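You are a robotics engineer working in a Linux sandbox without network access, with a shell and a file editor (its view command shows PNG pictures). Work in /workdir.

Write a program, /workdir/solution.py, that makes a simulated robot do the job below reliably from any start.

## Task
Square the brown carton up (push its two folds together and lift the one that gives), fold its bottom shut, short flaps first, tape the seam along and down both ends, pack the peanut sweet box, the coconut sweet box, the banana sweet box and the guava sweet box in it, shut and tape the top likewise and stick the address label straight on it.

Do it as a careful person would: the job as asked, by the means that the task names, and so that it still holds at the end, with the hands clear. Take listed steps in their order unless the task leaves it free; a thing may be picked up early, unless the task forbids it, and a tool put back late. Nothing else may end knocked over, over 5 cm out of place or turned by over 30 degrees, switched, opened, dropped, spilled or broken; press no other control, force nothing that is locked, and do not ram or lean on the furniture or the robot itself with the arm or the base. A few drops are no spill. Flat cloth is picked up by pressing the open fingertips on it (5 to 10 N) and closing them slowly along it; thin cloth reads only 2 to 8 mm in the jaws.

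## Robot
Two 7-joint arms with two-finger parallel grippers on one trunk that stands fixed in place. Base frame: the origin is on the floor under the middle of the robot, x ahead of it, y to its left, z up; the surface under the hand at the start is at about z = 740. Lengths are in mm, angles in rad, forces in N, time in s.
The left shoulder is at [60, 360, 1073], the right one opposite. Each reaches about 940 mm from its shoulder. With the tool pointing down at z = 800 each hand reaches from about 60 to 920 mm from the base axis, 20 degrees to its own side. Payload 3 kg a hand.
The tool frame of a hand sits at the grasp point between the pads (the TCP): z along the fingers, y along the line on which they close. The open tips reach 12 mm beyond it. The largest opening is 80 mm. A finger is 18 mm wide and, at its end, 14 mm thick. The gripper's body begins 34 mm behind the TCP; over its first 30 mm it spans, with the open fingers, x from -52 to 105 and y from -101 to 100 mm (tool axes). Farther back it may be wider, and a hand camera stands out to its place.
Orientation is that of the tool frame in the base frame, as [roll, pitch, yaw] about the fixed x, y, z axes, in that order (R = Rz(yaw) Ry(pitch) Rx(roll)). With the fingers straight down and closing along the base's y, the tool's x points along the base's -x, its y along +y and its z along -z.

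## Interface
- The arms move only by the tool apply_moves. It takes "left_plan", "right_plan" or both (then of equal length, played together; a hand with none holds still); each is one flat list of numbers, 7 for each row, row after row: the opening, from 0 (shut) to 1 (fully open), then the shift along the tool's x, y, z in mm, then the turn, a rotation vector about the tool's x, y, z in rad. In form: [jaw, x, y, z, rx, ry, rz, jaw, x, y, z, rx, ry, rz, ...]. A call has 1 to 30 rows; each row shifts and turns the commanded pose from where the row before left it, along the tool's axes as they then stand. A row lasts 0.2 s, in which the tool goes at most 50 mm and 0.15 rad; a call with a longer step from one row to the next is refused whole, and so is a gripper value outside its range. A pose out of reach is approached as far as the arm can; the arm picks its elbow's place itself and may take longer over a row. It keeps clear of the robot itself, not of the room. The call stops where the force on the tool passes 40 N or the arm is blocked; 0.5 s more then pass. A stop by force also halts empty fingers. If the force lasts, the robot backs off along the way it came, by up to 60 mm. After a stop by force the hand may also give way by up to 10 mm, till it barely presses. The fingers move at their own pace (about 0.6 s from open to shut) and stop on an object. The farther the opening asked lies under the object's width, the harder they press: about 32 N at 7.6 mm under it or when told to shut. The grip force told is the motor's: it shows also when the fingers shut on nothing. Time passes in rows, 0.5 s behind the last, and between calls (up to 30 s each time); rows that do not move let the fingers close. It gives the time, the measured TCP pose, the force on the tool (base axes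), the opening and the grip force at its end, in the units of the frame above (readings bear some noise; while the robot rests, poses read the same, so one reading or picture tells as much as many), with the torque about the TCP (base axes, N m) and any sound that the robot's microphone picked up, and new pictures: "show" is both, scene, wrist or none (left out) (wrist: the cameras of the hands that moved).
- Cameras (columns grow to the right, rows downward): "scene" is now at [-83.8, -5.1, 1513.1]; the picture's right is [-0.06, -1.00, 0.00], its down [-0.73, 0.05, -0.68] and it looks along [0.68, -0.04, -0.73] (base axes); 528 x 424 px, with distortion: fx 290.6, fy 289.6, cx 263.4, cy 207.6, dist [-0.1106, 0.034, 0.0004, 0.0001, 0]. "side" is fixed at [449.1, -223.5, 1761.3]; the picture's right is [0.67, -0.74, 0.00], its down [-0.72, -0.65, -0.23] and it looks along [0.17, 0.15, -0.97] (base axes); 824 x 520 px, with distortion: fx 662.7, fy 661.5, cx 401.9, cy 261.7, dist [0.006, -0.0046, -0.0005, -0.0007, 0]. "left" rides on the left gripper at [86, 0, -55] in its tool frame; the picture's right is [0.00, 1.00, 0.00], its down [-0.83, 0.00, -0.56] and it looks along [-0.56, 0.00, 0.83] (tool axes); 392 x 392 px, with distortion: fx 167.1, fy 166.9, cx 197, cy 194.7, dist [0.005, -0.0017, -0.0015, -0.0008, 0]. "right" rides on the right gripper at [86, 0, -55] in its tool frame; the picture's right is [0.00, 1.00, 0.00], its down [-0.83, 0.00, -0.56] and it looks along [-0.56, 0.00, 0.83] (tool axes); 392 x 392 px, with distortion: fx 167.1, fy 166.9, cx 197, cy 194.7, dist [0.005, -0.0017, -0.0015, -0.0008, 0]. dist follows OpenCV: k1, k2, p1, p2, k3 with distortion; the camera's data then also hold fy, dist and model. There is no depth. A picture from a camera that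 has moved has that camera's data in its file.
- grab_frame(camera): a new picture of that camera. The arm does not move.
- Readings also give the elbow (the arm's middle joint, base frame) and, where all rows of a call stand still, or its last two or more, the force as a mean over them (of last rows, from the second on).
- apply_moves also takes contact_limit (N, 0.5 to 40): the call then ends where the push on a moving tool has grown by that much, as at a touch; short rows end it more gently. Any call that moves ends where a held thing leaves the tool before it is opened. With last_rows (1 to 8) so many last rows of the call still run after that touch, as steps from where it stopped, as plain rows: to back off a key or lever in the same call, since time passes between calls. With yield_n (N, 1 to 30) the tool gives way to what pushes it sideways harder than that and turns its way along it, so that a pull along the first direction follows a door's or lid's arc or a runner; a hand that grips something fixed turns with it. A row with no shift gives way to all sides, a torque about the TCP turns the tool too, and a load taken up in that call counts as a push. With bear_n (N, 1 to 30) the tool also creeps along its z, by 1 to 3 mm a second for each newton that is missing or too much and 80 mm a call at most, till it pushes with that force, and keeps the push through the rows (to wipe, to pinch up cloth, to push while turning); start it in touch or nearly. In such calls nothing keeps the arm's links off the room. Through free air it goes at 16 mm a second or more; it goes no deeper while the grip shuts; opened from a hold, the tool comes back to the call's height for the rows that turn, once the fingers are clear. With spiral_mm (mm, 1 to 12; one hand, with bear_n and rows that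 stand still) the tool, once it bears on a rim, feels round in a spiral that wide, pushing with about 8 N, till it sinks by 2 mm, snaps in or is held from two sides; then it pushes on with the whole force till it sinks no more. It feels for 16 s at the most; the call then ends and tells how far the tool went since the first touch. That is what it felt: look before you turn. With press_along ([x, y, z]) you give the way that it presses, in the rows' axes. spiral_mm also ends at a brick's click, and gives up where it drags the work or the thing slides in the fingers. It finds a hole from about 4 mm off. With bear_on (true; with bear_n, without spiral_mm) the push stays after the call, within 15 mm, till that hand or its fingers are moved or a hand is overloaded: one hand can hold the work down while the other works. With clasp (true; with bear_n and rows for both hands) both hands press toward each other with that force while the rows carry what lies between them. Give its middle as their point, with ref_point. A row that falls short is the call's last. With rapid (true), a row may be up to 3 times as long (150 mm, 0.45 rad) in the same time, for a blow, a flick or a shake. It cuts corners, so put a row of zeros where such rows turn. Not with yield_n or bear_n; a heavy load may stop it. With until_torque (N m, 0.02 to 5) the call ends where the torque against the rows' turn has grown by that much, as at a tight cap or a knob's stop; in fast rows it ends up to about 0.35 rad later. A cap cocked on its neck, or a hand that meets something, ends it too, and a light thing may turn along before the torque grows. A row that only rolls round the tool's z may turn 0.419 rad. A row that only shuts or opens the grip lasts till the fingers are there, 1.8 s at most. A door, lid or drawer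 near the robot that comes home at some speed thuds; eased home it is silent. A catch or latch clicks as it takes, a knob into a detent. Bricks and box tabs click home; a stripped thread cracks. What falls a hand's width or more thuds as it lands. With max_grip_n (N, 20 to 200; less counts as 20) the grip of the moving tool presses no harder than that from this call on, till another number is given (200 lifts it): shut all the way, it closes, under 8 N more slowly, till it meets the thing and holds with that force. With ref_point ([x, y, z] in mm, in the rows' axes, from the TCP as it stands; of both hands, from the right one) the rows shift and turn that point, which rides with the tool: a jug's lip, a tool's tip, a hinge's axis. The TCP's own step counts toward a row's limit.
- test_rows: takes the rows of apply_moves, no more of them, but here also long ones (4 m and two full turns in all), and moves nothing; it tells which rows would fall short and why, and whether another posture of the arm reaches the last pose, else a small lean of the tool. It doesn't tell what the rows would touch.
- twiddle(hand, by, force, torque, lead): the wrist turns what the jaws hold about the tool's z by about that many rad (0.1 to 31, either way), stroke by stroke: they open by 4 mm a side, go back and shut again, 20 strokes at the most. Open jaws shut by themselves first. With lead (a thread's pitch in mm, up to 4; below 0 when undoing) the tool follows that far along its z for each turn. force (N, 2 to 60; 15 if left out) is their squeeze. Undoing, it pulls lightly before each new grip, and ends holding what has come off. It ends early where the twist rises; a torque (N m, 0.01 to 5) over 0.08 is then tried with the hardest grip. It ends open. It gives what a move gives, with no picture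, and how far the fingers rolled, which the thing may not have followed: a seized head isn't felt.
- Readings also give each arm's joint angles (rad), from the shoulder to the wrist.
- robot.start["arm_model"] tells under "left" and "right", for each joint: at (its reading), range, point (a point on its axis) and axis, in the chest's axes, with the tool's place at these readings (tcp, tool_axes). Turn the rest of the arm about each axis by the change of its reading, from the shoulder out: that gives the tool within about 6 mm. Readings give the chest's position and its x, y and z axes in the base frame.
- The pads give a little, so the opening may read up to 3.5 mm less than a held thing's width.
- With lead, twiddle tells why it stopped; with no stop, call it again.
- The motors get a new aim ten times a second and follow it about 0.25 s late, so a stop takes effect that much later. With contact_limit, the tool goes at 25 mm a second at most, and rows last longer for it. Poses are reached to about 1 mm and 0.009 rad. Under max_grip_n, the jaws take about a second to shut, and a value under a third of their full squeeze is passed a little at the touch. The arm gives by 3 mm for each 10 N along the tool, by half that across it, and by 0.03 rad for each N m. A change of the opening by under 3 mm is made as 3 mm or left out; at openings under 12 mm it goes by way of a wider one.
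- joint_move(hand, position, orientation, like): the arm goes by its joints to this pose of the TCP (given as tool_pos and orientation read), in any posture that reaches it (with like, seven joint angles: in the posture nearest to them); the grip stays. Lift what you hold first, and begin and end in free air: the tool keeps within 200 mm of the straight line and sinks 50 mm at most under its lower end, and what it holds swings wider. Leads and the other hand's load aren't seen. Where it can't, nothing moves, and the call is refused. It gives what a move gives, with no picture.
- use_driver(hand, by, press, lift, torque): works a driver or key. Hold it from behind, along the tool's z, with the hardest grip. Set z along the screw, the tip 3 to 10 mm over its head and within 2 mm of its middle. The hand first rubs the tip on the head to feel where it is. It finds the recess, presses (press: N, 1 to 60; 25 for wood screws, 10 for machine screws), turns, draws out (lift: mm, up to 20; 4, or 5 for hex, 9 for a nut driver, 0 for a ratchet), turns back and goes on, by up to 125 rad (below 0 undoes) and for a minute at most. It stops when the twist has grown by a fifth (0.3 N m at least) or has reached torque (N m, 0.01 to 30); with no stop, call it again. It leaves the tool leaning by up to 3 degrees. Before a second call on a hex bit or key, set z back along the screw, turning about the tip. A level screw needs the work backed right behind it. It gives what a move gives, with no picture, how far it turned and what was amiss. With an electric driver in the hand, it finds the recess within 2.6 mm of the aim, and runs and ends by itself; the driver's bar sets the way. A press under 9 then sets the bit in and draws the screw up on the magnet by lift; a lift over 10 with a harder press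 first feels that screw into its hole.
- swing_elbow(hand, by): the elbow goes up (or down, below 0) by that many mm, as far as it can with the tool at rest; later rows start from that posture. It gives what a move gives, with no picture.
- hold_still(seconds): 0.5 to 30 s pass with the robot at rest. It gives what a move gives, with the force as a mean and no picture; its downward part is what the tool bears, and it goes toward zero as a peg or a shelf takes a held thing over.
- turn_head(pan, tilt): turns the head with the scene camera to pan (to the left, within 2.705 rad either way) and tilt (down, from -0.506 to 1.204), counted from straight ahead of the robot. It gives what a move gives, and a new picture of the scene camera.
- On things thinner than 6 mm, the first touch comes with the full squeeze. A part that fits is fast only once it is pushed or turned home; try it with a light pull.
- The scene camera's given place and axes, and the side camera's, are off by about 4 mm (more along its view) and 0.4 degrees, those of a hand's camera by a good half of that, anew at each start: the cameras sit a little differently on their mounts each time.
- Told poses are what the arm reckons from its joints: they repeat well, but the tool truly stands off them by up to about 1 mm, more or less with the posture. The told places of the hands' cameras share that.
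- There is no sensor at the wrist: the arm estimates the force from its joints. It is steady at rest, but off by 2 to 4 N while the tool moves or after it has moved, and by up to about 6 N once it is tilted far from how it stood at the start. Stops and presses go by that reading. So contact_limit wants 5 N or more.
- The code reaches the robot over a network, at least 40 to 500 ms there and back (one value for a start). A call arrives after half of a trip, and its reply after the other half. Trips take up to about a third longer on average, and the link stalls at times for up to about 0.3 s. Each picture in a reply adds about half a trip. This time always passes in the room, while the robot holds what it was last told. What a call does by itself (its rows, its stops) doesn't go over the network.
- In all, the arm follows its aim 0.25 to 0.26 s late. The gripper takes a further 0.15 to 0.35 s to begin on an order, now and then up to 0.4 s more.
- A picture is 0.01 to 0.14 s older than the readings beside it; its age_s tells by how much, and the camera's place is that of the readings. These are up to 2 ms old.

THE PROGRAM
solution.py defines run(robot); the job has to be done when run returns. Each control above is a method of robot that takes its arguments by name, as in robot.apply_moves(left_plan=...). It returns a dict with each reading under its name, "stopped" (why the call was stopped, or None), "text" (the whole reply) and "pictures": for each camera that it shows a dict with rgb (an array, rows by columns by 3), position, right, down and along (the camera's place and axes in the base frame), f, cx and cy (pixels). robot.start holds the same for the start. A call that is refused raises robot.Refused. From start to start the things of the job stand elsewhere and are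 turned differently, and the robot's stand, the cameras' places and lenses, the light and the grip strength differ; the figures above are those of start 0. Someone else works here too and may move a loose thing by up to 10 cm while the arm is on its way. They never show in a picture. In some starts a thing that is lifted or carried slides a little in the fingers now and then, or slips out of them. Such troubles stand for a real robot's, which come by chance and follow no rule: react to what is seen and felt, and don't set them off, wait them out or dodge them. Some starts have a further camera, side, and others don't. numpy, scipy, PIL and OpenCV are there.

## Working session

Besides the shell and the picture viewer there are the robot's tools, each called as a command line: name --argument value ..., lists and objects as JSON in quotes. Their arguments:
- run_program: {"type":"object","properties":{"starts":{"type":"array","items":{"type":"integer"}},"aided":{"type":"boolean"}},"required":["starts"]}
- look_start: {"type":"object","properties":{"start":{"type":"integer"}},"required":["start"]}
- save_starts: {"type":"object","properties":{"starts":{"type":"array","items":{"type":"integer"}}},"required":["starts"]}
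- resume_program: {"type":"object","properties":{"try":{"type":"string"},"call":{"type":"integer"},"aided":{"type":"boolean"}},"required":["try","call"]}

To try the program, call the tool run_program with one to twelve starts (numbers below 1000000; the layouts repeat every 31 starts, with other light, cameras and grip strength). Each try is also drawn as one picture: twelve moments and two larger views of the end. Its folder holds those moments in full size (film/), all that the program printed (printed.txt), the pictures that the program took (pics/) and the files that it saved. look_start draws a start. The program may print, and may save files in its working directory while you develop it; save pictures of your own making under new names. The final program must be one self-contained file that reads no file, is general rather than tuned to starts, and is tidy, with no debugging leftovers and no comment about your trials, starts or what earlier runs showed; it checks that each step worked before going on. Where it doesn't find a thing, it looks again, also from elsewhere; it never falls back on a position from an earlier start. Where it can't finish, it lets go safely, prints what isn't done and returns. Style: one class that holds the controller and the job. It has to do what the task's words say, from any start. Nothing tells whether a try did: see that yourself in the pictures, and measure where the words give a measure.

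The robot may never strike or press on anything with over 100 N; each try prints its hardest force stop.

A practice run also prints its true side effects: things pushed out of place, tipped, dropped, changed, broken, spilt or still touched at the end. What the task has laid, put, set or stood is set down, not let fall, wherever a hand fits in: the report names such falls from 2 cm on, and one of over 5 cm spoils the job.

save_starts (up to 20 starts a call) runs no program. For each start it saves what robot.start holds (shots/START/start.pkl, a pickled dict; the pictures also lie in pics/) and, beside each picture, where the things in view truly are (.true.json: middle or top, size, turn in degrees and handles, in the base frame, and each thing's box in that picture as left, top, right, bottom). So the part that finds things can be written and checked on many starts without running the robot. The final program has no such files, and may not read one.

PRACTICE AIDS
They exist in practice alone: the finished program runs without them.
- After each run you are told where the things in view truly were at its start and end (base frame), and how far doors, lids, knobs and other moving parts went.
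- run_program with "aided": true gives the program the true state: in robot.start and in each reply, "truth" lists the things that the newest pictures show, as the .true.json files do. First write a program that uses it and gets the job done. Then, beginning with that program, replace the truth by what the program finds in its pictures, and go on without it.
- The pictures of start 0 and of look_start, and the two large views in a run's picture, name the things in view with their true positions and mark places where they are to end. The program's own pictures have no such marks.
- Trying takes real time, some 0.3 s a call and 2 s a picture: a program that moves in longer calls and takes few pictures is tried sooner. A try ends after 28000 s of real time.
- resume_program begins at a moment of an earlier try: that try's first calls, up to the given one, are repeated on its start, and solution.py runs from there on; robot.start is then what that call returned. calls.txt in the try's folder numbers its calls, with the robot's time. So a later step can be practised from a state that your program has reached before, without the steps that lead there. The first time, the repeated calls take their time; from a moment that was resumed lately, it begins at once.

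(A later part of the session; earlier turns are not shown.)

```bash
cd /workdir; ls; wc -l src/*.py; cat mk; cat /tmp/ed.py
```

```text
__pycache__
aid.py
data.py
dev.py
dry.py
exp
kin.py
last.sh
lay.py
layouts.pkl
laytab.py
lib.py
m4.py
m5.py
mk
mk.sh
mock.py
mont.py
off.py
pic.py
pics
rep.sh
runs
shots
sim.py
simall.sh
solution.py
src
src_old
start0
t1.py
v
vis.py
  225 src/a_head.py
  142 src/a_see.py
  192 src/c_motion.py
  247 src/d_look.py
  252 src/d_square.py
  262 src/e_flaps.py
   46 src/f_late.py
  126 src/g_pack.py
   84 src/h_label.py
   35 src/y_run.py
    4 src/z_tail.py
 1615 total
#!/usr/bin/env python3
"""mk exp.py [runprefix checkpoint]  -> solution.py (dev build);  mk final -> tidy build"""
import sys, glob, pickle, base64, py_compile
src = ''.join(open(f).read() for f in sorted(glob.glob('src/*.py')))
if sys.argv[1] != 'final':
    src += open('dev.py').read() + open('aid.py').read() + open(sys.argv[1]).read()
    import os; src += '\nFROM, UNTIL = %r, %r\n' % (os.environ.get('FROM') or (sys.argv[3] if len(sys.argv) > 3 else None), os.environ.get('UNTIL'))
    src += 'CKNAME = %r\n' % (sys.argv[3] if len(sys.argv) > 3 else '')
    if len(sys.argv) > 2:
        d = glob.glob('runs/%s*' % sys.argv[2])[0]; ck = pickle.load(open(d + '/ck.pkl', 'rb'))
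        n, st = ck[sys.argv[3]]
        if len(sys.argv) > 4: n = int(sys.argv[4])
        print('try', d[5:], 'call', n, [l for l in open(d + '/calls.txt') if l.split() and l.split()[0] == str(n)])
        src += '\nCK = %r\n' % base64.b64encode(pickle.dumps((n, st)))
open('solution.py', 'w').write(src); py_compile.compile('solution.py', doraise=True)
def sub(f,a,b):
    f='/workdir/src/'+f if '/' not in f else f
    s=open(f).read(); assert s.count(a)==1,(f,a,s.count(a)); open(f,'w').write(s.replace(a,b))
def between(f,a,b,new):
    f='/workdir/src/'+f if '/' not in f else f
    s=open(f).read(); assert s.count(a)==1,(f,a,s.count(a)); i=s.index(a); j=s.index(b,i+1) if b else len(s); open(f,'w').write(s[:i]+new+s[j:])
```

```bash
cd /workdir; cat src/a_head.py src/a_see.py src/c_motion.py
```

```text
"""Square, close, tape, pack and label a carton with two arms.

Lengths are in mm, forces in N and angles in degrees; poses are 4 x 4 matrices in the base frame.
"""
from contextlib import suppress
from functools import partial
from itertools import product
from types import SimpleNamespace

import cv2
import numpy as np
from scipy.ndimage import binary_erosion, binary_fill_holes
from scipy.optimize import minimize
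from scipy.spatial.transform import Rotation

HANDS = ('left', 'right')
SIDE = {'left': 1, 'right': -1}
X, Y, UP = np.eye(3)
TABLE = 740.0

# How far an arm gives for each newton, the push that ends a careful approach, and how often a step is tried.
GIVE, TOUCH, TRIES = 0.3, 10, 5

# The carton: half its inner length and width, the board, the flaps and their hinges' distance from its middle.
HALF_LENGTH, HALF_WIDTH, BOARD, FLAP = 105.0, 75.0, 3.5, 76.0
LONG_HINGE, SHORT_HINGE = 51.0, 47.0
LID = LONG_HINGE + BOARD / 2
FLAT, SHUT = (360, 250, 8), (217, 157, 109)

# Squaring up: the fingertips that lift the fold and press on the tube, and how far the carton slides to the right.
HOOK, THUMB, CARRY = np.array([-9, -40, 12]), np.array([-9, 40, 12]), 127

# The tape gun in its own frame: the roller's middle and radius, and where the handle is taken.
ROLLER, ROLLER_RADIUS, GUN_GRIP = np.array([141.4, -49.6, 0.0]), 12.3, (-40, -17.5, 7)
GUN_HEIGHT, HUB, HANDLE = TABLE + 29, (35.5, 11, 27), ((127, 20, 26), (-87.5, -17, 0))

LABEL, FEEDER = (100, 64), (118, 120, 75)
SWEETS = {'peanut': (85, 52, 38), 'coconut': (80, 55, 34), 'banana': (88, 48, 30), 'guava': (75, 50, 36)}
PACKING_PITCH, ASIDE_PITCHES = {'peanut': -28, 'coconut': -28, 'banana': 0, 'guava': 0}, (0, 16, 28)

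# The boxes that the gun, the label on its feeder and the carton fill, in their own frames: middle and size.
PARTS = {'gun': {'gun': ((70, -30, 0), (168, 66, 58)), 'roll': ((37, 12, 0), (104, 104, 58)), 'handle': ((-85, -17.5, 0), (136, 24, 36))},
         'label': {'label': ((0, 0, 0), (*LABEL, 2)), 'feeder': ((33, 0, -FEEDER[2] / 2), FEEDER)},
         'flat': {'flat': ((0, 0, 4), FLAT)},
         'carton': {'carton': ((0, 0, 90), (225, 165, 180)), 'flaps': ((0, 0, 135), (215, 275, 65))}}

# Colours relative to the table's: the hues they lie between and their least strength.
COLOURS = {'card': (-72, -28, 0.24), 'gun': (-20, 14, 0.5), 'handle': (-25, 25, 0.3), 'peanut': (-92, -66, 0.7),
           'coconut': (125, 180, 0.28), 'banana': (-150, -98, 0.33), 'guava': (4, 40, 0.33),
           'cream': (-105, -70, 0.27), 'brown': (-70, -20, 0.55)}
BANDS = {'peanut': 'brown', 'coconut': 'white', 'banana': 'cream', 'guava': 'white'}

# The size of an arm's housing at its shoulder.
SHOULDER = (125, 265, 400)

# The hand's body, block, camera and wrist as boxes in the tool frame.
HAND_PARTS = [((-20, -102, -60), (20, 102, -35)), ((-30, -102, -105), (30, 102, -60)), ((-53, -16, -84), (-30, 16, -46)),
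              ((30, -20, -83), (108, 20, -46)), ((-45, -45, -250), (45, 45, -115)), ((-20, -100, -160), (20, -45, -120))]


class Trouble(Exception):
    """A step did not work."""


def vec(*values):
    return np.array(values, float)


def first(entry):
    return entry[0]


def unit(v):
    return np.asarray(v, float) / np.linalg.norm(v)


def sin(degrees):
    return np.sin(np.radians(degrees))


def cos(degrees):
    return np.cos(np.radians(degrees))


def wrap(degrees, period=360):
    return (degrees + period / 2) % period - period / 2


def heading(v):
    return np.degrees(np.arctan2(v[1], v[0]))


def spin(axis, degrees):
    return cv2.Rodrigues(np.radians(degrees) * np.asarray(axis, float))[0]


def aim(z, x):
    """The orientation with this z axis and its x axis as near to x as can be."""
    z = unit(z)
    x = unit(x - z * (x @ z))
    return np.column_stack([x, np.cross(z, x), z])


def tool(yaw=0.0, pitch=0.0):
    """The fingers pointing down and pitched toward the heading yaw, the camera behind them."""
    return spin(UP, yaw) @ spin(Y, -pitch) @ aim(-UP, -X)


def pose(point, orientation=np.eye(3)):
    frame = np.eye(4)
    frame[:3, :3], frame[:3, 3] = orientation, point
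    return frame


def place(frame, points):
    return np.asarray(points, float) @ frame[:3, :3].T + frame[:3, 3]


def shift(frame, by):
    return pose(frame[:3, 3] + by, frame[:3, :3])


def turn_about(frame, point, axis, degrees):
    rotation = spin(axis, degrees)
    return pose(point + rotation @ (frame[:3, 3] - point), rotation @ frame[:3, :3])


def turn_between(a, b):
    return Rotation.from_matrix(a[:3, :3].T @ b[:3, :3]).as_rotvec()


def offset(a, b):
    """The distance and the angle between two frames."""
    return np.linalg.norm(a[:3, 3] - b[:3, 3]), np.degrees(np.linalg.norm(turn_between(a, b)))


def yaw_of(frame):
    """The heading of a tool's pose once its fingers are swung straight down."""
    swing = Rotation.align_vectors([-UP], [frame[:3, 2]])[0]
    return heading(swing.apply(-frame[:3, 0]))


def wrist_yaw(hand, yaw):
    """A tool's heading, counted within the range through which the hand's wrist turns."""
    return wrap(yaw + 45 * SIDE[hand]) - 45 * SIDE[hand]


def shoulder(hand):
    return vec(60, 360 * SIDE[hand], 1073)


def slack(hand, frame):
    """How much farther the arm could stretch in this pose of its tool."""
    back = shoulder(hand) - place(frame, (0, 0, -210))
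    return 715 - np.linalg.norm(back - 88 * unit(back - frame[:3, 2] * (back @ frame[:3, 2])))


def lattice(low, high, pitch=14):
    """Points spread over the faces of a box."""
    axes = [np.linspace(a, b, int(np.ceil((b - a) / pitch)) + 1) for a, b in zip(low, high)]
    points = np.stack(np.meshgrid(*axes), -1).reshape(-1, 3)
    return points[((points == low) | (points == high)).any(1)]


def footprint(frame, length, width):
    """Points that fill a rectangle on the table."""
    xs, ys = (np.linspace(-half, half, int(half // 14) + 2) for half in (length / 2, width / 2))
    return place(level(*frame[:2, 3], heading(frame[:3, 0]), TABLE + 10), [(x, y, 0) for x in xs for y in ys])


def finger_points(jaw):
    return vec(*[(x, side * (40 * jaw + y), z) for x in (-9, 0, 9) for side in (-1, 1)
                 for z, thickness in ((12, 14), (0, 16), (-12, 19), (-24, 24), (-35, 26)) for y in (0, thickness)])


def box_distance(points, frame, size):
    """How far the nearest of the points lies outside a box; below zero inside it."""
    beyond = np.abs((points - frame[:3, 3]) @ frame[:3, :3]) - np.divide(size, 2)
    return (np.linalg.norm(np.maximum(beyond, 0), axis=-1) + np.minimum(beyond.max(-1), 0)).min()


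def parts_of(name, frame):
    """The boxes, as frame and size, that a thing fills at this place."""
    parts = {name: ((0, 0, 0), SWEETS[name])} if name in SWEETS else PARTS[name]
    return {part: (frame @ pose(middle), size) for part, (middle, size) in parts.items()}


def outline_of(name, pitch=20):
    """Points on the faces of a thing, in its own frame."""
    return np.vstack([place(frame, lattice(-vec(*size) / 2, vec(*size) / 2, pitch)) for frame, size in parts_of(name, np.eye(4)).values()])


def sweep(frames, points):
    return np.vstack([place(frame, points) for frame in frames])


def names_of(name):
    return list(PARTS.get(name, [name]))


def touching(orientation, point, normal, gap=0.0):
    """The tool's pose in which the fingertips just meet, at this point, a face with this outward normal."""
    tips = vec(*[(x, y, 12) for x in (-9, 9) for y in (-13 - gap / 2, 13 + gap / 2)]) @ orientation.T
    depth = tips @ normal
    return pose(point - tips[depth < depth.min() + 1.5].mean(0), orientation)


def on_flap(hinge, inward, angle, radius):
    """A point on the outer face of a flap that is folded inward by angle, and that face's normal."""
    normal = sin(angle) * UP - cos(angle) * inward
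    return hinge + radius * (cos(angle) * UP + sin(angle) * inward) + BOARD / 2 * normal, normal


def look_pose(point, yaw, lean, distance):
    """The tool's pose in which its camera sees point, clear of the fingers, along a line that leans toward yaw."""
    orientation = tool(yaw, lean - 12)
    return pose(point - distance * tool(yaw, lean)[:, 2] - orientation @ vec(86, 0, -55), orientation)


def gun_frame(roller, down, travel):
    """The gun's frame with its roller at this point, pointing along down and taping along travel."""
    y = -aim(down, travel)[:, 0]
    axes = np.column_stack([unit(down), y, np.cross(unit(down), y)])
    return pose(roller - axes @ ROLLER, axes)

def ramp(value, middle, width):
    return np.clip((value - middle) / width + 0.5, 0, 1)


def corners(size, middle=(0, 0, 0)):
    return vec(*[(x, y, z) for x in (-0.5, 0.5) for y in (-0.5, 0.5) for z in (-0.5, 0.5)]) * size + middle


def level(x, y, yaw, z=TABLE):
    return pose((x, y, z), spin(UP, yaw))


def numbers_of(frame):
    """The place and the heading of a level frame."""
    return vec(*frame[:2, 3], heading(frame[:3, 0]))


def project(view, points):
    """The pixels of points and their depths."""
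    image = points @ view.matrix[:, :3].T + view.matrix[:, 3]
    return image[..., :2] / np.maximum(image[..., 2:], 15), image[..., 2]


def from_above(view, image, xs, ys, z):
    """An image of the view redrawn on a level grid, rows along x and columns along y."""
    grid = np.stack(np.broadcast_arrays(xs[:, None], ys[None], z), -1)
    return cv2.remap(np.float32(image * view.seen), np.float32(project(view, grid)[0]), None, cv2.INTER_LINEAR)


def in_sight(view, shape):
    """The share of a shape's corners that the view shows."""
    columns, rows = np.int32(project(view, np.vstack(shape))[0]).T
    inside = (columns >= 0) & (columns < view.seen.shape[1]) & (rows >= 0) & (rows < view.seen.shape[0])
    return view.seen[rows[inside], columns[inside]].sum() / len(rows)


def colour(view, name):
    """How much each pixel shows the named colour, from 0 to 1."""
    if name == 'white':
        return ramp(view.light, 0.42, 0.25) * (1 - ramp(view.strength, 0.4, 0.15))
    if name in ('dark', 'black'):
        return 1 - ramp(view.light, -0.4 if name == 'dark' else -0.6, 0.25)
    if name == 'table':
        return (1 - ramp(view.strength, 0.09, 0.05)) * (1 - ramp(np.abs(view.light), 0.4, 0.15))
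    low, high, least = COLOURS[name]
    return ramp(view.hue, low, 6) * (1 - ramp(view.hue, high, 6)) * ramp(view.strength, least, 0.6 * least)


def evidence(view, names):
    """From 1 where a pixel shows one of the colours to -1 where it shows none; 0 where it is hidden."""
    shown = np.max([colour(view, name) for name in names], 0)
    shown = cv2.morphologyEx(shown, cv2.MORPH_CLOSE, np.ones((3, 3), np.uint8))
    if 'card' in names:
        shown = np.maximum(shown, binary_erosion(binary_fill_holes(shown > 0.5)))
    return (2 * shown - 1) * view.seen


def outline_score(views, images, shapes, margin):
    """A function that sums the views' images inside the outline of a shape (convex sets of points) near these shapes."""
    around = np.vstack([part + margin * way for shape in shapes for part in shape for way in (X, -X, Y, -Y)])
    crops = []
    for view, image in zip(views, images):
        pixels = project(view, around)[0]
        low, high = np.clip([pixels.min(0) - 3, pixels.max(0) + 4], 0, view.seen.shape[::-1]).astype(int)
        if (high - low).min() > 4:
            zoom = int(np.clip(420 // (high - low).max(), 1, 4))
            crop = np.float32(image[low[1]:high[1], low[0]:high[0]])
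            crops.append((view, low - 0.5 + 0.5 / zoom, zoom, cv2.resize(crop, None, fx=zoom, fy=zoom)))

    def score(shape):
        total = 0.0
        for view, origin, zoom, crop in crops:
            mask = np.zeros(crop.shape, np.uint8)
            for part in shape:
                pixels = (project(view, part)[0] - origin) * zoom * 16
                cv2.fillConvexPoly(mask, cv2.convexHull(np.int32(np.round(pixels))), 1, shift=4)
            total += cv2.mean(crop, mask)[0] * cv2.countNonZero(mask) / zoom ** 2
        return total

    return score


def agreement(views, images, shape):
    """The mean of the images over what the views show of a shape."""
    seen = outline_score(views, [view.seen for view in views], [shape], 5)(shape)
    return outline_score(views, images, [shape], 5)(shape) / max(seen, 30)


def fit(views, names, shape, starts, steps, margin=35):
    """The numbers with which shape best matches the colours, searched from the best starts, and the match, up to 1."""
    starts, steps, images = np.array(starts, float), np.array(steps, float), [evidence(view, names) for view in views]
    score = outline_score(views, images, [shape(*start) for start in starts], margin)

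    def improve(numbers, scale):
        simplex = np.vstack([numbers / steps, numbers / steps + scale * np.eye(len(steps))])
        options = {'initial_simplex': simplex, 'xatol': 0.03 * scale, 'fatol': np.inf, 'maxfev': 70 * len(steps)}
        found = minimize(lambda scaled: -score(shape(*scaled * steps)), simplex[0], method='Nelder-Mead', options=options)
        return found.x * steps, -found.fun

    starts = sorted(starts, key=lambda start: -score(shape(*start)))[:3]
    best = max((improve(start, 1) for start in starts), key=lambda found: found[1])[0]
    best = improve(improve(best, -0.6)[0], 0.3)[0]
    return best, agreement(views, images, shape(*best))


def box_shape(size, z):
    return lambda x, y, yaw: [place(level(x, y, yaw, z), corners(size))]


def gun_shape(x, y, yaw):
    """The red parts of the lying tape gun: its handle and the hub of its roll."""
    hub = HUB + vec(*[(35 * cos(angle), 35 * sin(angle), -1) for angle in range(0, 360, 20)])
    return [place(level(x, y, yaw, GUN_HEIGHT), part) for part in (corners(*HANDLE), hub)]


def tube_shape(x, y, yaw, angle):
    """The carton lying open on a long wall, its short walls at angle to the table."""
    lean = HALF_WIDTH * cos(angle)
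    section = [(side * (HALF_LENGTH + BOARD) + top * lean, BOARD + (top + 1) * HALF_WIDTH * sin(angle) + top * BOARD)
               for side in (-1, 1) for top in (-1, 1)]
    return [place(level(x, y, yaw), [(along, end * (LONG_HINGE + FLAP), z) for along, z in section for end in (-1, 1)])]


def carton_shape(height):
    """The standing carton with its middle at this height and its upper flaps folded inward by their angles."""
    outer = vec(HALF_LENGTH + BOARD, HALF_WIDTH + BOARD, 0)
    body = corners(2 * outer + (height - TABLE + LONG_HINGE) * UP, (TABLE - height + LONG_HINGE) / 2 * UP)

    def shape(x, y, yaw, left=0, right=0, near=0, far=0):
        parts = [body]
        for outward, angle, hinge in ((Y, left, LONG_HINGE), (-Y, right, LONG_HINGE), (-X, near, SHORT_HINGE), (X, far, SHORT_HINGE)):
            root = outward * (outer - BOARD / 2) + hinge * UP
            edge = np.cross(UP, outward) * (outer - BOARD - 1)
            angle = min(angle, 90)
            tip, normal = FLAP * (cos(angle) * UP - sin(angle) * outward), sin(angle) * UP + cos(angle) * outward
            parts.append(root + tip / 2 + corners((1, 2, BOARD)) @ vec(tip, edge, normal))
        frame = level(x, y, yaw, height)
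        return [place(frame, part) for part in parts]

    return shape



class CartonPacker:
    """The controller and the job."""

    def __init__(self, robot):
        self.robot = robot
        self.reading, self.heard = {}, []
        self.take(robot.start)
        self.target = {hand: self.measured(hand) for hand in HANDS}
        self.jaw = {hand: 1.0 for hand in HANDS}
        self.hand_points = np.vstack([lattice(*part) for part in HAND_PARTS])
        self.put_down = {}  # for a hand that holds something, the function that sets it down safely

        self.greys, self.mounts = {}, {hand: [] for hand in HANDS}
        self.edge = self.left_edge = self.back = 500.0
        self.places, self.things = {}, {}  # the frames of what has been found, and the boxes to keep clear of
        self.spot = self.flat_spot = self.tube_spot = self.reserved = self.needed = None

        self.centre, self.along = None, X
        self.flaps = None  # the angles of the upper flaps while the carton stands: left, right, near, far
        self.quarters = [0, 1]
        self.loose = list(SWEETS)
        self.gun_home = self.in_gun = None
        self.bite = 0

    # ---------------------------------------------------------------- moving

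    def take(self, reply):
        self.reading.update(reply)
        if reply.get('heard'):
            self.heard += [sound.strip() for sound in str(reply['heard']).split(',')]
        return reply

    def measured(self, hand):
        turn = Rotation.from_euler('xyz', self.reading[hand + '_orientation'])
        return pose(self.reading[hand + '_tool_pos'], turn.as_matrix())

    def force(self, hand):
        return np.array(self.reading[hand + '_contact_force'])

    def gap(self, hand):
        return self.reading[hand + '_finger_gap']

    def clearance(self, frame, jaw, spare=(), things=None):
        """The least distance from a hand in this pose to the things on the table, and the nearest thing."""
        body = place(frame, self.hand_points)
        points = np.vstack([body, place(frame, finger_points(jaw))])
        distances = [(box_distance(points, *box), name) for name, box in (things or self.things).items() if name not in spare]
        return min(distances + [(body[:, 2].min() - TABLE, 'table')])

    def interpolate(self, ways, step, turn, low_step=10):
        """Cuts ways of poses or (pose, opening) pairs, played together, into rows of (pose, opening).

        The rows are short wherever a hand is low enough to meet something.
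        """
        now = {hand: (self.target[hand], self.jaw[hand]) for hand in ways}
        rows = {hand: [] for hand in ways}
        for index in range(max(map(len, ways.values()))):
            legs = {}
            for hand, way in ways.items():
                entry = way[min(index, len(way) - 1)]
                goal, jaw = entry if isinstance(entry, tuple) else (entry, now[hand][1])
                start = now[hand][0]
                goal = start if goal is None else goal
                legs[hand] = (start, goal[:3, 3] - start[:3, 3], turn_between(start, goal), jaw)
                now[hand] = (goal, jaw)
            length = max(np.linalg.norm(leg[1]) for leg in legs.values())
            angle = max(np.degrees(np.linalg.norm(leg[2])) for leg in legs.values())
            part, height = 0.0, min(leg[0][2, 3] for leg in legs.values())
            while part < 1 - 1e-9:
                short = min(step, np.interp(height - TABLE, [95, 140], [low_step, step]))
                part += (1 - part) / np.ceil((1 - part) * max(length / short, angle / turn, 1) - 1e-6)
                for hand, (start, travel, rotation, jaw) in legs.items():
                    turned = start[:3, :3] @ cv2.Rodrigues(rotation * part)[0]
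                    rows[hand].append((pose(start[:3, 3] + travel * part, turned), jaw))
                height = min(sequence[-1][0][2, 3] for sequence in rows.values())
        return rows

    def plans(self, rows):
        plans = {}
        for hand, sequence in rows.items():
            before, numbers = self.target[hand], []
            for frame, jaw in sequence:
                travel = before[:3, :3].T @ (frame[:3, 3] - before[:3, 3])
                numbers += [jaw, *travel, *turn_between(before, frame)]
                before = frame
            plans[hand + '_plan'] = [float(number) for number in numbers]
        return plans

    @staticmethod
    def ways(left, right):
        given = {'left': left, 'right': right}
        return {hand: way if isinstance(way, list) else [way] for hand, way in given.items() if way is not None}

    def falls_short(self, plans):
        text = self.robot.test_rows(**plans)['text']
        return text if 'fall short' in text else None

    def reachable(self, left=None, right=None):
        rows = self.interpolate(self.ways(left, right), 2000, 100, 2000)
        return not self.falls_short(self.plans({hand: every[::-((len(every) + 29) // 30)][::-1] for hand, every in rows.items()}))

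    def move(self, left=None, right=None, step=45.0, turn=8.0, spare=(), **options):
        """Takes the hands along their ways. Only the things named in spare may be touched."""
        rows = self.interpolate(self.ways(left, right), step, turn)
        for hand, sequence in rows.items():
            least = min(1, self.clearance(self.target[hand], self.jaw[hand], spare)[0] - 1)
            distance, name = min(self.clearance(*row, spare) for row in sequence)
            if distance < least:
                raise Trouble(f'the {hand} hand would meet the {name}')
        for index in range(0, len(next(iter(rows.values()))), 30):
            batch = {hand: sequence[index:index + 30] for hand, sequence in rows.items()}
            plans = self.plans(batch)
            short = self.falls_short(plans)
            if short:
                raise Trouble('out of reach: ' + short)
            stopped = self.take(self.robot.apply_moves(**plans, **options))['stopped']
            for hand, sequence in batch.items():
                self.target[hand], self.jaw[hand] = sequence[-1]
            if stopped:
                self.target.update({hand: self.measured(hand) for hand in batch})
                if 'left the tool' in stopped:
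                    self.put_down.clear()
                raise Trouble(stopped)

    def way_to(self, hand, goal, jaw=None, height=1020.0):
        """A way up, across and down to goal on which the wrist stays within its range."""
        start = self.target[hand]
        ends = [shift(frame, max(0, height - frame[2, 3]) * UP) for frame in (start, goal)]
        ends = [shift(end, max(0, 15 - slack(hand, end)) * unit((shoulder(hand) - end[:3, 3]) * (1, 1, 0))) for end in ends]
        yaws = [wrist_yaw(hand, yaw_of(frame)) for frame in (start, goal)]
        parts = np.linspace(0, 1, int(abs(yaws[1] - yaws[0]) // 100) + 2)[1:-1]
        between = [pose((1 - p) * ends[0][:3, 3] + p * ends[1][:3, 3], tool(np.interp(p, [0, 1], yaws))) for p in parts]
        return [ends[0], *between, (ends[1], self.jaw[hand] if jaw is None else jaw), goal]

    def nudge(self, hand, by, **options):
        self.move(**{hand: shift(self.target[hand], by)}, **options)

    def bear(self, hand, way, **options):
        """Takes a hand that bears on something along a way, and carries on after a jolt that has passed."""
        for _ in range(3):
            try:
                return self.move(**{hand: way}, **options)
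            except Trouble as trouble:
                if 'force on the tool' not in str(trouble) or np.linalg.norm(self.force(hand)) > 25:
                    raise
                way = way[np.argmin([sum(offset(frame, self.target[hand])) for frame in way]):]
        return self.move(**{hand: way}, **options)

    def grip(self, hand, jaw, **options):
        self.move(**{hand: [(None, jaw)] * 3}, **options)
        return self.gap(hand)

    def press(self, hand, force, reach, spare=()):
        """Lowers a hand in small steps, by reach at most, until it pushes with about force; gives its height at the touch."""
        rest, lowest = self.force(hand)[2], self.target[hand][2, 3] - reach
        load = 0
        while load < force - 2:
            if self.target[hand][2, 3] < lowest:
                raise Trouble(f'the {hand} hand finds nothing to press on')
            self.bear(hand, [shift(self.target[hand], -np.clip(GIVE * (force - load), 1, 3) * UP)], step=2, spare=spare)
            load = self.force(hand)[2] - rest
        return self.target[hand][2, 3] + GIVE * load

    def wait(self, seconds):
        self.take(self.robot.hold_still(seconds=seconds))

    def picture(self, camera):
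        return self.take(self.robot.grab_frame(camera=camera))['pictures'][camera]

    def park(self, *hands):
        """Raises the hands, takes them to their own sides and sets the arms in their usual posture."""
        self.move(**{hand: self.way_to(hand, pose((430, 400 * SIDE[hand] - 60, 1060), tool())) for hand in hands})
        for hand in hands:
            usual = vec(0.15 * SIDE[hand] - 0.15, -0.5, 0, 2.6, 0, 1.05, 0.15 * SIDE[hand] - 0.15)
            if np.abs(self.reading[hand + '_joint angles'] - usual).max() > 0.35:
                self.take(self.robot.joint_move(hand=hand, position=self.target[hand][:3, 3].tolist(),
                                                orientation=[np.pi, 0.0, np.pi], like=usual.tolist()))


    def retreat(self):
        """Sets down what is held, frees the hands and takes them out of the way, the empty ones first."""
        for hand in sorted(HANDS, key=lambda hand: hand in self.put_down):
            actions = [partial(self.grip, hand, min(1, self.gap(hand) / 80 + 0.2), spare=self.things),
                       lambda: self.nudge(hand, -40 * self.target[hand][:3, 2], step=15, spare=self.things),
                       lambda: self.nudge(hand, max(0, 1000 - self.target[hand][2, 3]) * UP, step=25, spare=self.things)]
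            for action in [self.put_down.pop(hand), *actions] if hand in self.put_down else actions:
                with suppress(Trouble, self.robot.Refused):
                    action()
        for hand in HANDS:
            with suppress(Trouble, self.robot.Refused):
                self.park(hand)
```

```bash
cd /workdir; cat src/d_look.py; echo ------; cat src/e_flaps.py | head -120
```

```text
    # ---------------------------------------------------------------- seeing

    def view(self, camera):
        """A new picture, freed of distortion, with its colours taken relative to the table's."""
        picture = self.picture(camera)
        lens = vec((picture['f'], 0, picture['cx'] - 0.5), (0, picture['fy'], picture['cy'] - 0.5), (0, 0, 1))
        axes, position = vec(picture['right'], picture['down'], picture['along']), vec(*picture['position'])
        if camera in HANDS:
            position += self.measured(camera)[:3, :3] @ self.mount(camera)
        view = SimpleNamespace(matrix=lens @ np.column_stack([axes, -axes @ position]), position=position, focal=picture['f'])
        image = cv2.undistort(np.float32(picture['rgb']) + 4, lens, vec(*picture.get('dist', [0] * 5)))
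        view.seen = cv2.erode(np.uint8(image.min(2) > 3.9), np.ones((3, 3), np.uint8))
        self.hide_arms(view)
        logs = np.log(np.maximum(image, 4))
        logs = logs - self.table_colour(camera, view, logs)
        red, blue = logs[..., 0] - logs[..., 1], logs[..., 2] - logs[..., 1]
        view.hue, view.strength = np.degrees(np.arctan2(blue, red)), np.hypot(red, blue)
        view.light = logs.max(2)
        return view

    def calibrate(self, hand, view):
        """Learns from the black pads of the open fingers how the hand's camera sits on its mount."""
        frame, view = self.measured(hand), SimpleNamespace(**vars(view))
        pads = [corners((17, 8.5, 19), (1.5, side * (self.gap(hand) / 2 + 3.8), -0.7)) for side in (-1, 1)]
        view.seen = np.ones_like(view.seen)
        view.seen[int(project(view, place(frame, (9, 0, -9)))[0][1]):] = 0
        error, match = fit([view], ['black'], lambda *by: [place(frame, pad - by) for pad in pads], [(0, 0, 0)], (2, 2, 2), 15)
        if match > 0.2 and np.abs(error).max() < 11:
            self.mounts[hand].append(self.mount(hand) + error)

    def mount(self, hand):
        return np.median(self.mounts[hand] or [(0, 0, 0)], 0)

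    def hide_arms(self, view):
        for hand in HANDS:
            frame, elbow = self.measured(hand), vec(*self.reading[hand + '_elbow'])
            body = place(frame, self.hand_points)
            arm = np.vstack([np.linspace(place(frame, (0, 0, -230)), elbow, 14), np.linspace(elbow, shoulder(hand), 8)])
            groups = ((body[np.linalg.norm(body - view.position, axis=1) > 50], 9), (arm, 80),
                      (place(frame, finger_points(self.gap(hand) / 80)), 7))
            for points, radius in groups:
                for pixel, depth in zip(*project(view, points)):
                    if depth > 2 * radius:
                        cv2.circle(view.seen, np.int32(pixel).tolist(), int(view.focal * radius / depth + 1), 0, -1)

    def table_colour(self, camera, view, logs):
        """The logarithm of the table's colour in this picture."""
        xs, ys = np.arange(self.edge + 20, self.edge + 450, 8), np.arange(-700, 300, 8.0)
        samples = np.stack([from_above(view, image, xs, ys, TABLE).ravel() for image in (*logs.transpose(2, 0, 1), 1)], 1)
        samples = samples[samples[:, 3] > 0.999, :3]
        table = self.greys.get(camera, np.log([100.0, 103.0, 108.0]))
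        for reach in (0.2, 0.12, 0.08):
            tint = samples - table
            near = np.ptp(tint, axis=1) < reach
            if near.sum() > 100:
                table = np.median(samples[near], 0)
        self.greys[camera] = table
        return np.float32(table)

    def find_surroundings(self, view):
        """Finds the table's front and left edges and the foot of the poster."""
        def step(profile):
            return np.argmax(np.convolve(profile, [1] * 10 + [-1] * 10, 'valid')) + 10

        table = colour(view, 'table')
        xs, ys = np.arange(160, 680, 4.0), np.arange(-300, 300, 8.0)
        self.edge = xs[step(from_above(view, table, xs, ys, TABLE - 25).mean(1))]
        xs, ys = self.edge + np.arange(40, 400, 8.0), np.arange(720, 200, -4.0)
        self.left_edge = ys[step(from_above(view, table, xs, ys, TABLE).mean(0))]
        xs, ys = self.edge + np.arange(400, 640, 4.0), np.arange(-500, -120, 8.0)
        pale = np.percentile(from_above(view, np.maximum(view.light, 0) * (view.strength < 0.2), xs, ys, TABLE), 80, axis=1)
        self.back = xs[np.argmax(pale > pale.max() / 2)]
        self.things['poster'] = (pose((self.back - 20, -220, TABLE), spin(Y, 24)) @ pose((40, 0, 150)), (80, 800, 310))

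    def brightest(self, views, name, z, size, near):
        """The place on the table, or within 140 mm of the point near, with the most of a thing's colour."""
        xs, ys = np.arange(self.edge, self.back - (70 if name == 'label' else 0), 5.0), np.arange(-850, 560, 5.0)

        def share(view, shade):
            return cv2.GaussianBlur(from_above(view, colour(view, shade), xs, ys, z), None, size / 15, borderType=cv2.BORDER_CONSTANT)

        if name == 'label':
            heat = np.max([np.minimum(share(view, 'white'), share(view, 'dark')) for view in views], 0)
        else:
            heat = np.max([share(view, name) for view in views], 0)
        if near is not None:
            heat *= np.hypot(xs[:, None] - near[0], ys - near[1]) < 140
        row, column = np.unravel_index(heat.argmax(), heat.shape)
        return vec(xs[row], ys[column])

    @staticmethod
    def looks(name):
        """A lying thing's colours, its shape as a function of its place and heading, and the height of its frame."""
        if name in SWEETS:
            z = TABLE + SWEETS[name][2] / 2
            return [name, BANDS[name]], box_shape(SWEETS[name], z), z
        return {'label': (['white'], box_shape((*LABEL, 0), TABLE + FEEDER[2]), TABLE + FEEDER[2]),
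                'gun': (['gun'], gun_shape, GUN_HEIGHT), 'flat': (['card'], box_shape(FLAT, TABLE + 5), TABLE)}[name]

    def recognise(self, name, views, near=None):
        """Looks for a thing that lies on the table; notes its place and tells whether it was there."""
        colours, shape, z = self.looks(name)
        shade, rise, size, yaws = {'label': (name, 0, 100, (-30, 0, 30)), 'gun': (name, 15, 120, range(0, 360, 15)),
                                   'flat': ('card', 0, 300, range(0, 180, 15))}.get(name, (name, 10, 70, range(0, 180, 30)))
        spot = self.brightest(views, shade, z + rise, size, near)
        middles = [(35, 12, 0), (-45, -15, 0), (-85, -17, 0)] if name == 'gun' else [(0, 0, 0)]
        starts = [(*(spot + size / 9 * vec(*aside) - (spin(UP, yaw) @ middle)[:2]), yaw)
                  for yaw in yaws for middle in middles for aside in product((0, -1, 1), repeat=2)]
        if name in self.places:
            starts.append(numbers_of(self.places[name]))
        (x, y, yaw), match = fit(views, colours, shape, starts, (8, 8, 8))
        if match < 0.45 or (name == 'label' and x > self.back - 50) or max(in_sight(view, shape(x, y, yaw)) for view in views) < 0.7:
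            return False
        frame = level(x, y, wrap(yaw, 180) if name == 'label' else yaw, z)
        if name == 'flat':
            frame = max((frame, level(x, y, yaw + 180)), key=lambda turned: self.slot_depth(views, turned))
        self.note_place(name, frame)
        return True

    def note_place(self, name, frame):
        self.places[name] = frame
        self.things.update(parts_of(name, frame))

    def forget(self, name):
        """Takes a thing that is being worked on off the list of those to keep clear of."""
        for part in names_of(name):
            self.things.pop(part, None)

    @staticmethod
    def slot_depth(views, flat):
        """How dark the flat carton is where the slots beside its upper short panel should be."""
        slots = vec(*[[(x, side * y, 11) for side in (-1, 1) for y in range(60, 120, 4)] for x in range(-40, -19, 2)])
        pixels = [np.float32(project(view, place(flat, slots))[0]) for view in views]
        return -sum(cv2.remap(view.light, at, None, cv2.INTER_LINEAR).mean(1).min() for view, at in zip(views, pixels))

    def look_at(self, hand, point, distance=340):
        """A view of point from above."""
        yaw = np.clip(heading(point - shoulder(hand)), -45, 45)
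        poses = [look_pose(point, yaw, lean, distance) for lean in (12, 20, 28, 36, 44)]
        goal = max(poses, key=lambda frame: min(slack(hand, frame), 25))
        self.move(**{hand: self.way_to(hand, shift(goal, max(0, 1020 - goal[2, 3]) * UP), 1.0)})
        view = self.view(hand)
        self.calibrate(hand, view)
        return view

    def overviews(self):
        """Yields views of the whole table: first from the head, then from the hands."""
        self.move(**{hand: self.way_to(hand, pose((380, 560 * SIDE[hand], 1100), tool())) for hand in HANDS})
        for pan, tilt in ((-0.15, 0.8), (0.2, 0.9), (-0.5, 0.9)):
            self.take(self.robot.turn_head(pan=pan, tilt=tilt))
            yield self.view('scene')
        for hand, y in (('left', 300), ('left', 0), ('right', -550), ('right', -250)):
            for ahead in (100, 300):
                view = self.look_at(hand, vec(self.edge + ahead, y, TABLE), 420)
                self.park(hand)
                yield view

    def search(self, names):
        missing = list(names)
        for view in self.overviews():
            missing = [name for name in missing if not self.recognise(name, [view])]
            if not missing:
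                return
        raise Trouble('not found: ' + ', '.join(missing))

    def find(self, name):
        """Looks closely at a thing on the table, and at the boxes around it, and gives its frame."""
        hand = 'right' if name in ('flat', 'gun') else 'left'
        for _ in range(4):
            before = self.places[name][:3, 3]
            view = self.look_at(hand, before, 400 if name == 'flat' else 340)
            for other in self.loose:
                if other != name and in_sight(view, [place(self.places[other], corners(SWEETS[other]))]) == 1:
                    self.recognise(other, [view], self.places[other][:3, 3])
            if not self.recognise(name, [view], before):
                self.search([name])
            elif np.linalg.norm(self.places[name][:3, 3] - before) < 60:
                return self.places[name]
        raise Trouble(f'the {name} cannot be seen clearly')

    def confirm(self, name, *hands, play=10):
        """Makes sure, with the hands that hover over a thing, that it still lies where it was last seen."""
        colours, shape, _ = self.looks(name)
        before = numbers_of(self.places[name])
        now, match = fit([self.view(hand) for hand in hands], colours, shape, [before], (5, 5, 3))
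        if match < 0.3 or np.abs(now - before).max() > play:
            raise Trouble(f'the {name} has been moved')

    def survey(self):
        """Finds everything, first from afar and then from close by, and plans where to work."""
        self.find_surroundings(next(self.overviews()))
        self.find_surroundings(self.view('scene'))
        self.search(['flat', 'gun', 'label', *SWEETS])
        self.gun_home = self.find('gun')
        self.find('flat')
        self.park('right')
        for name in (*SWEETS, 'label'):
            self.find(name)
        self.choose_spots()

    def carton_views(self, hands):
        """Views of the carton from its sides, with the other things blanked out."""
        middle = vec(*self.centre[:2], 840)
        for hand in hands:
            if abs(self.reading[hand + '_joint angles'][2]) > 0.25:
                self.park(hand)
        self.move(**{hand: self.way_to(hand, look_pose(middle, -70 * SIDE[hand], 46, 430), height=1050) for hand in hands})
        views = [self.view(hand) for hand in hands]
        for view in views:
            for name in {'roll', 'gun', 'peanut'} & set(self.things):
                frame, size = self.things[name]
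                pixels, depths = project(view, place(frame, corners(size)))
                if depths.min() > 100:
                    cv2.fillConvexPoly(view.seen, cv2.convexHull(np.int32(pixels)), 0)
        return views

    def fit_carton(self, hands, *guesses):
        """Fits each guess (shape, heading, angles) around the carton's last place; gives the best one's number, heading and angles."""
        for _ in range(3):
            views, (x, y) = self.carton_views(hands), self.centre[:2]
            fits = [fit(views, ['card'], shape, [(x + a, y + b, yaw, *angles) for a, b in product((0, -70, 70), repeat=2)],
                        (6, 6, 3, *[10] * len(angles))) for shape, yaw, angles in guesses]
            best = int(np.argmax([match for _, match in fits]))
            found, match = fits[best]
            self.centre = vec(*found[:2], self.centre[2])
            if match > 0.6 and np.hypot(*(found[:2] - (x, y))) < 60:
                return best, found[2], found[3:]
        raise Trouble('the carton does not stand as it should')

    def find_carton(self, *hands):
        """Finds the standing carton and gives the angles of its upper flaps."""
        _, yaw, angles = self.fit_carton(hands or HANDS, (carton_shape(self.centre[2]), heading(self.along), self.flaps))
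        self.along = spin(UP, yaw) @ X
        return np.minimum(angles, 90)

    def carton_parts(self):
        return parts_of('carton', level(*self.centre[:2], heading(self.along)))

    def check_carton(self, flaps):
        """Makes sure that the carton has kept its place and that its upper flaps stand at about these angles."""
        before, self.flaps = self.centre, flaps
        angles = self.find_carton()
        if np.linalg.norm(self.centre - before) > 25:
            raise Trouble('the carton has slid away')
        if (np.abs(angles - flaps) > 60).any():
            raise Trouble('the flaps do not stand as they should')
------
    # ---------------------------------------------------------------- the flaps

    def spread_flaps(self):
        """Bends both long flaps outward so that the hands can dip between them."""
        across = np.cross(UP, self.along)

        def push(hand, angle):
            outward = SIDE[hand] * across
            point, _ = on_flap(self.centre + HALF_WIDTH * outward + LONG_HINGE * UP, outward, angle, 56)
            orientation = aim(-cos(25) * UP - sin(25) * outward, outward)
            return pose(point - orientation @ vec(9, 0, 12), orientation)

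        self.move(**{h: [(shift(push(h, -20), 70 * UP), 0.6), push(h, -20)] for h in HANDS})
        self.move(**{h: [push(h, angle) for angle in range(-10, 81, 10)] for h in HANDS}, step=6)
        self.wait(3)
        self.move(**{h: [push(h, 60), push(h, 40), shift(push(h, 30), 120 * UP)] for h in HANDS}, step=20)
        self.check_carton([-42, -42, 0, 0])

    def fold_short_flaps(self):
        """Bends both short flaps in, past level. The hands pass beside each other if the arms would meet."""
        outward, across = {'left': -self.along, 'right': self.along}, np.cross(UP, self.along)

        def push(hand, angle, back=0, apart=0):
            hinge = self.centre + (HALF_LENGTH + BOARD / 2) * outward[hand] + SHORT_HINGE * UP
            point, normal = on_flap(hinge, -outward[hand], angle, np.interp(angle, [0, 55, 85], [62, 55, 42]))
            point += np.interp(angle, [30, 75], [0, apart]) * SIDE[hand] * across
            lean = 30 if hand == 'left' else np.interp(angle, [0, 20, 80], [2, 8, 15])
            return touching(tool(heading(-outward[hand]), lean), point + back * normal, normal)

        def folding(apart):
            return {h: [push(h, angle, 0, apart) for angle in range(0, 106, 15)] for h in HANDS}

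        aside = -130 * across + 50 * UP
        self.move(right=pose(self.centre + (60, -200, 250), tool(90)))
        self.move(**{h: [(shift(push(h, 0, 20), 90 * UP if h == 'left' else aside), 0.0), push(h, 0, 20)] for h in HANDS})
        self.move(**{h: push(h, 0, 6) for h in HANDS}, step=15)
        apart = next((apart for apart in (0, 8, 16) if self.reachable(**folding(apart))), 24)
        self.move(**folding(apart), step=6)
        self.wait(12)
        self.move(**{h: [push(h, 80, 0, apart), push(h, 60, 0, apart), push(h, 45, 10, apart), shift(push(h, 45, 10, apart), 70 * UP)]
                     for h in HANDS}, step=20)
        self.move(left=shift(self.target['left'], 200 * Y), right=pose(self.centre + (30, -200, 250), tool(90)))
        self.check_carton([*self.flaps[:2], 63, 63])

    def fold_long_flaps(self):
        """The right hand keeps the short flaps down until the left long flap lies over them."""
        across = np.cross(UP, self.along)

        def push(hand, angle, back=0):
            outward = SIDE[hand] * across
            hinge = self.centre + (HALF_WIDTH + BOARD / 2) * outward + LONG_HINGE * UP
            point, normal = on_flap(hinge, -outward, angle, np.interp(angle, [0, 25, 50, 80], [66, 64, 58, 50]))
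            return touching(tool(heading(-outward), 35), point + back * normal, normal, 48)

        def fold(hand, back):
            ready = shift(push(hand, -60), back * SIDE[hand] * across)
            self.move(**{hand: [(shift(ready, 90 * UP), 0.6), ready]})
            self.move(**{hand: [push(hand, angle) for angle in range(-60, 51, 10)]}, step=6)

        holder = pose(self.centre - 44 * across + (SHORT_HINGE - 2) * UP, tool(heading(across)))
        self.move(right=[(shift(holder, 150 * UP), 1.0), shift(holder, 70 * UP)])
        self.move(right=holder, step=8)
        fold('left', 22)
        self.move(right=shift(holder, 140 * UP))
        fold('right', 42)
        self.move(**{h: [push(h, angle) for angle in (60, 70, 80, 92)] for h in HANDS}, step=5)
        self.wait(8)
        self.move(**{h: [push(h, 70), push(h, 50), push(h, 35), shift(push(h, 35), 80 * UP)] for h in HANDS}, step=15)
        self.check_carton([53, 53, 90, 90])

    def hold_seam(self):
        """The left hand presses both long flaps shut near the robot's end of the seam."""
        hold = touching(tool(heading(self.along), 10), self.centre - 65 * self.along + LID * UP, UP, 80)
        self.move(left=[(shift(hold, 130 * UP), 1.0), shift(hold, 70 * UP)])
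        rest = self.force('left')[2]
        self.move(left=shift(hold, 8 * UP), step=8)
        self.grip('left', 0.3)
        self.move(left=shift(hold, -7 * UP), step=3)
        if self.force('left')[2] - rest < 4:
            raise Trouble('the flaps are not under the fingers')

    # ---------------------------------------------------------------- the tape gun

    def grip_gun(self, in_gun):
        grasp = self.places['gun'] @ in_gun
        self.move(right=self.way_to('right', shift(grasp, 45 * UP), 0.6))
        self.confirm('gun', 'right')
        self.move(right=grasp, step=10, spare=PARTS['gun'], contact_limit=TOUCH)
        self.confirm('gun', 'right', play=15)
        self.forget('gun')
        if not 19 < self.grip('right', 0, max_grip_n=200) < 26:
            raise Trouble('the handle of the tape gun is not between the fingers')

    def release_gun(self, gun):
        self.grip('right', 0.6)
        self.nudge('right', 60 * UP)
        self.note_place('gun', gun)

    def slide_gun(self, goal):
        """Slides the lying gun toward goal by its handle; where no hand fits there, first pulls it clear by its roll."""
        gun, grips = self.places['gun'], [pose((x, *GUN_GRIP[1:]), tool(yaw, pitch))
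                                          for x in (GUN_GRIP[0], -110) for yaw, pitch in ((0, 15), (0, 0), (180, 0))]

        def room(frames, grip):
            return self.room(sweep(frames, np.vstack([outline_of('gun', 40), place(grip, self.hand_points[::4])])), PARTS['gun'])

        def grasp_room(frame, grip):
            return min(room([frame, shift(frame, 80 * UP), shift(frame, 160 * UP)], grip), slack('right', frame @ grip) + 30)

        for grip in grips:
            if grasp_room(gun, grip) > 5:
                way = self.sliding_way(gun, goal, partial(room, grip=grip))
                if room(way, grip) > 3 and self.reachable(right=self.way_to('right', gun @ grip) + [frame @ grip for frame in way[1:]]):
                    self.grip_gun(grip)
                    self.move(right=[frame @ grip for frame in way[1:]], step=10, turn=4)
                    return self.release_gun(goal)
        best = max(grasp_room(gun, grip) for grip in grips)
        self.pull_clear('right', 'gun', place(gun, HUB), lambda frame: max(grasp_room(frame, grip) for grip in grips) - max(best, 0) - 20)

    def bring_gun(self, goal, play):
```

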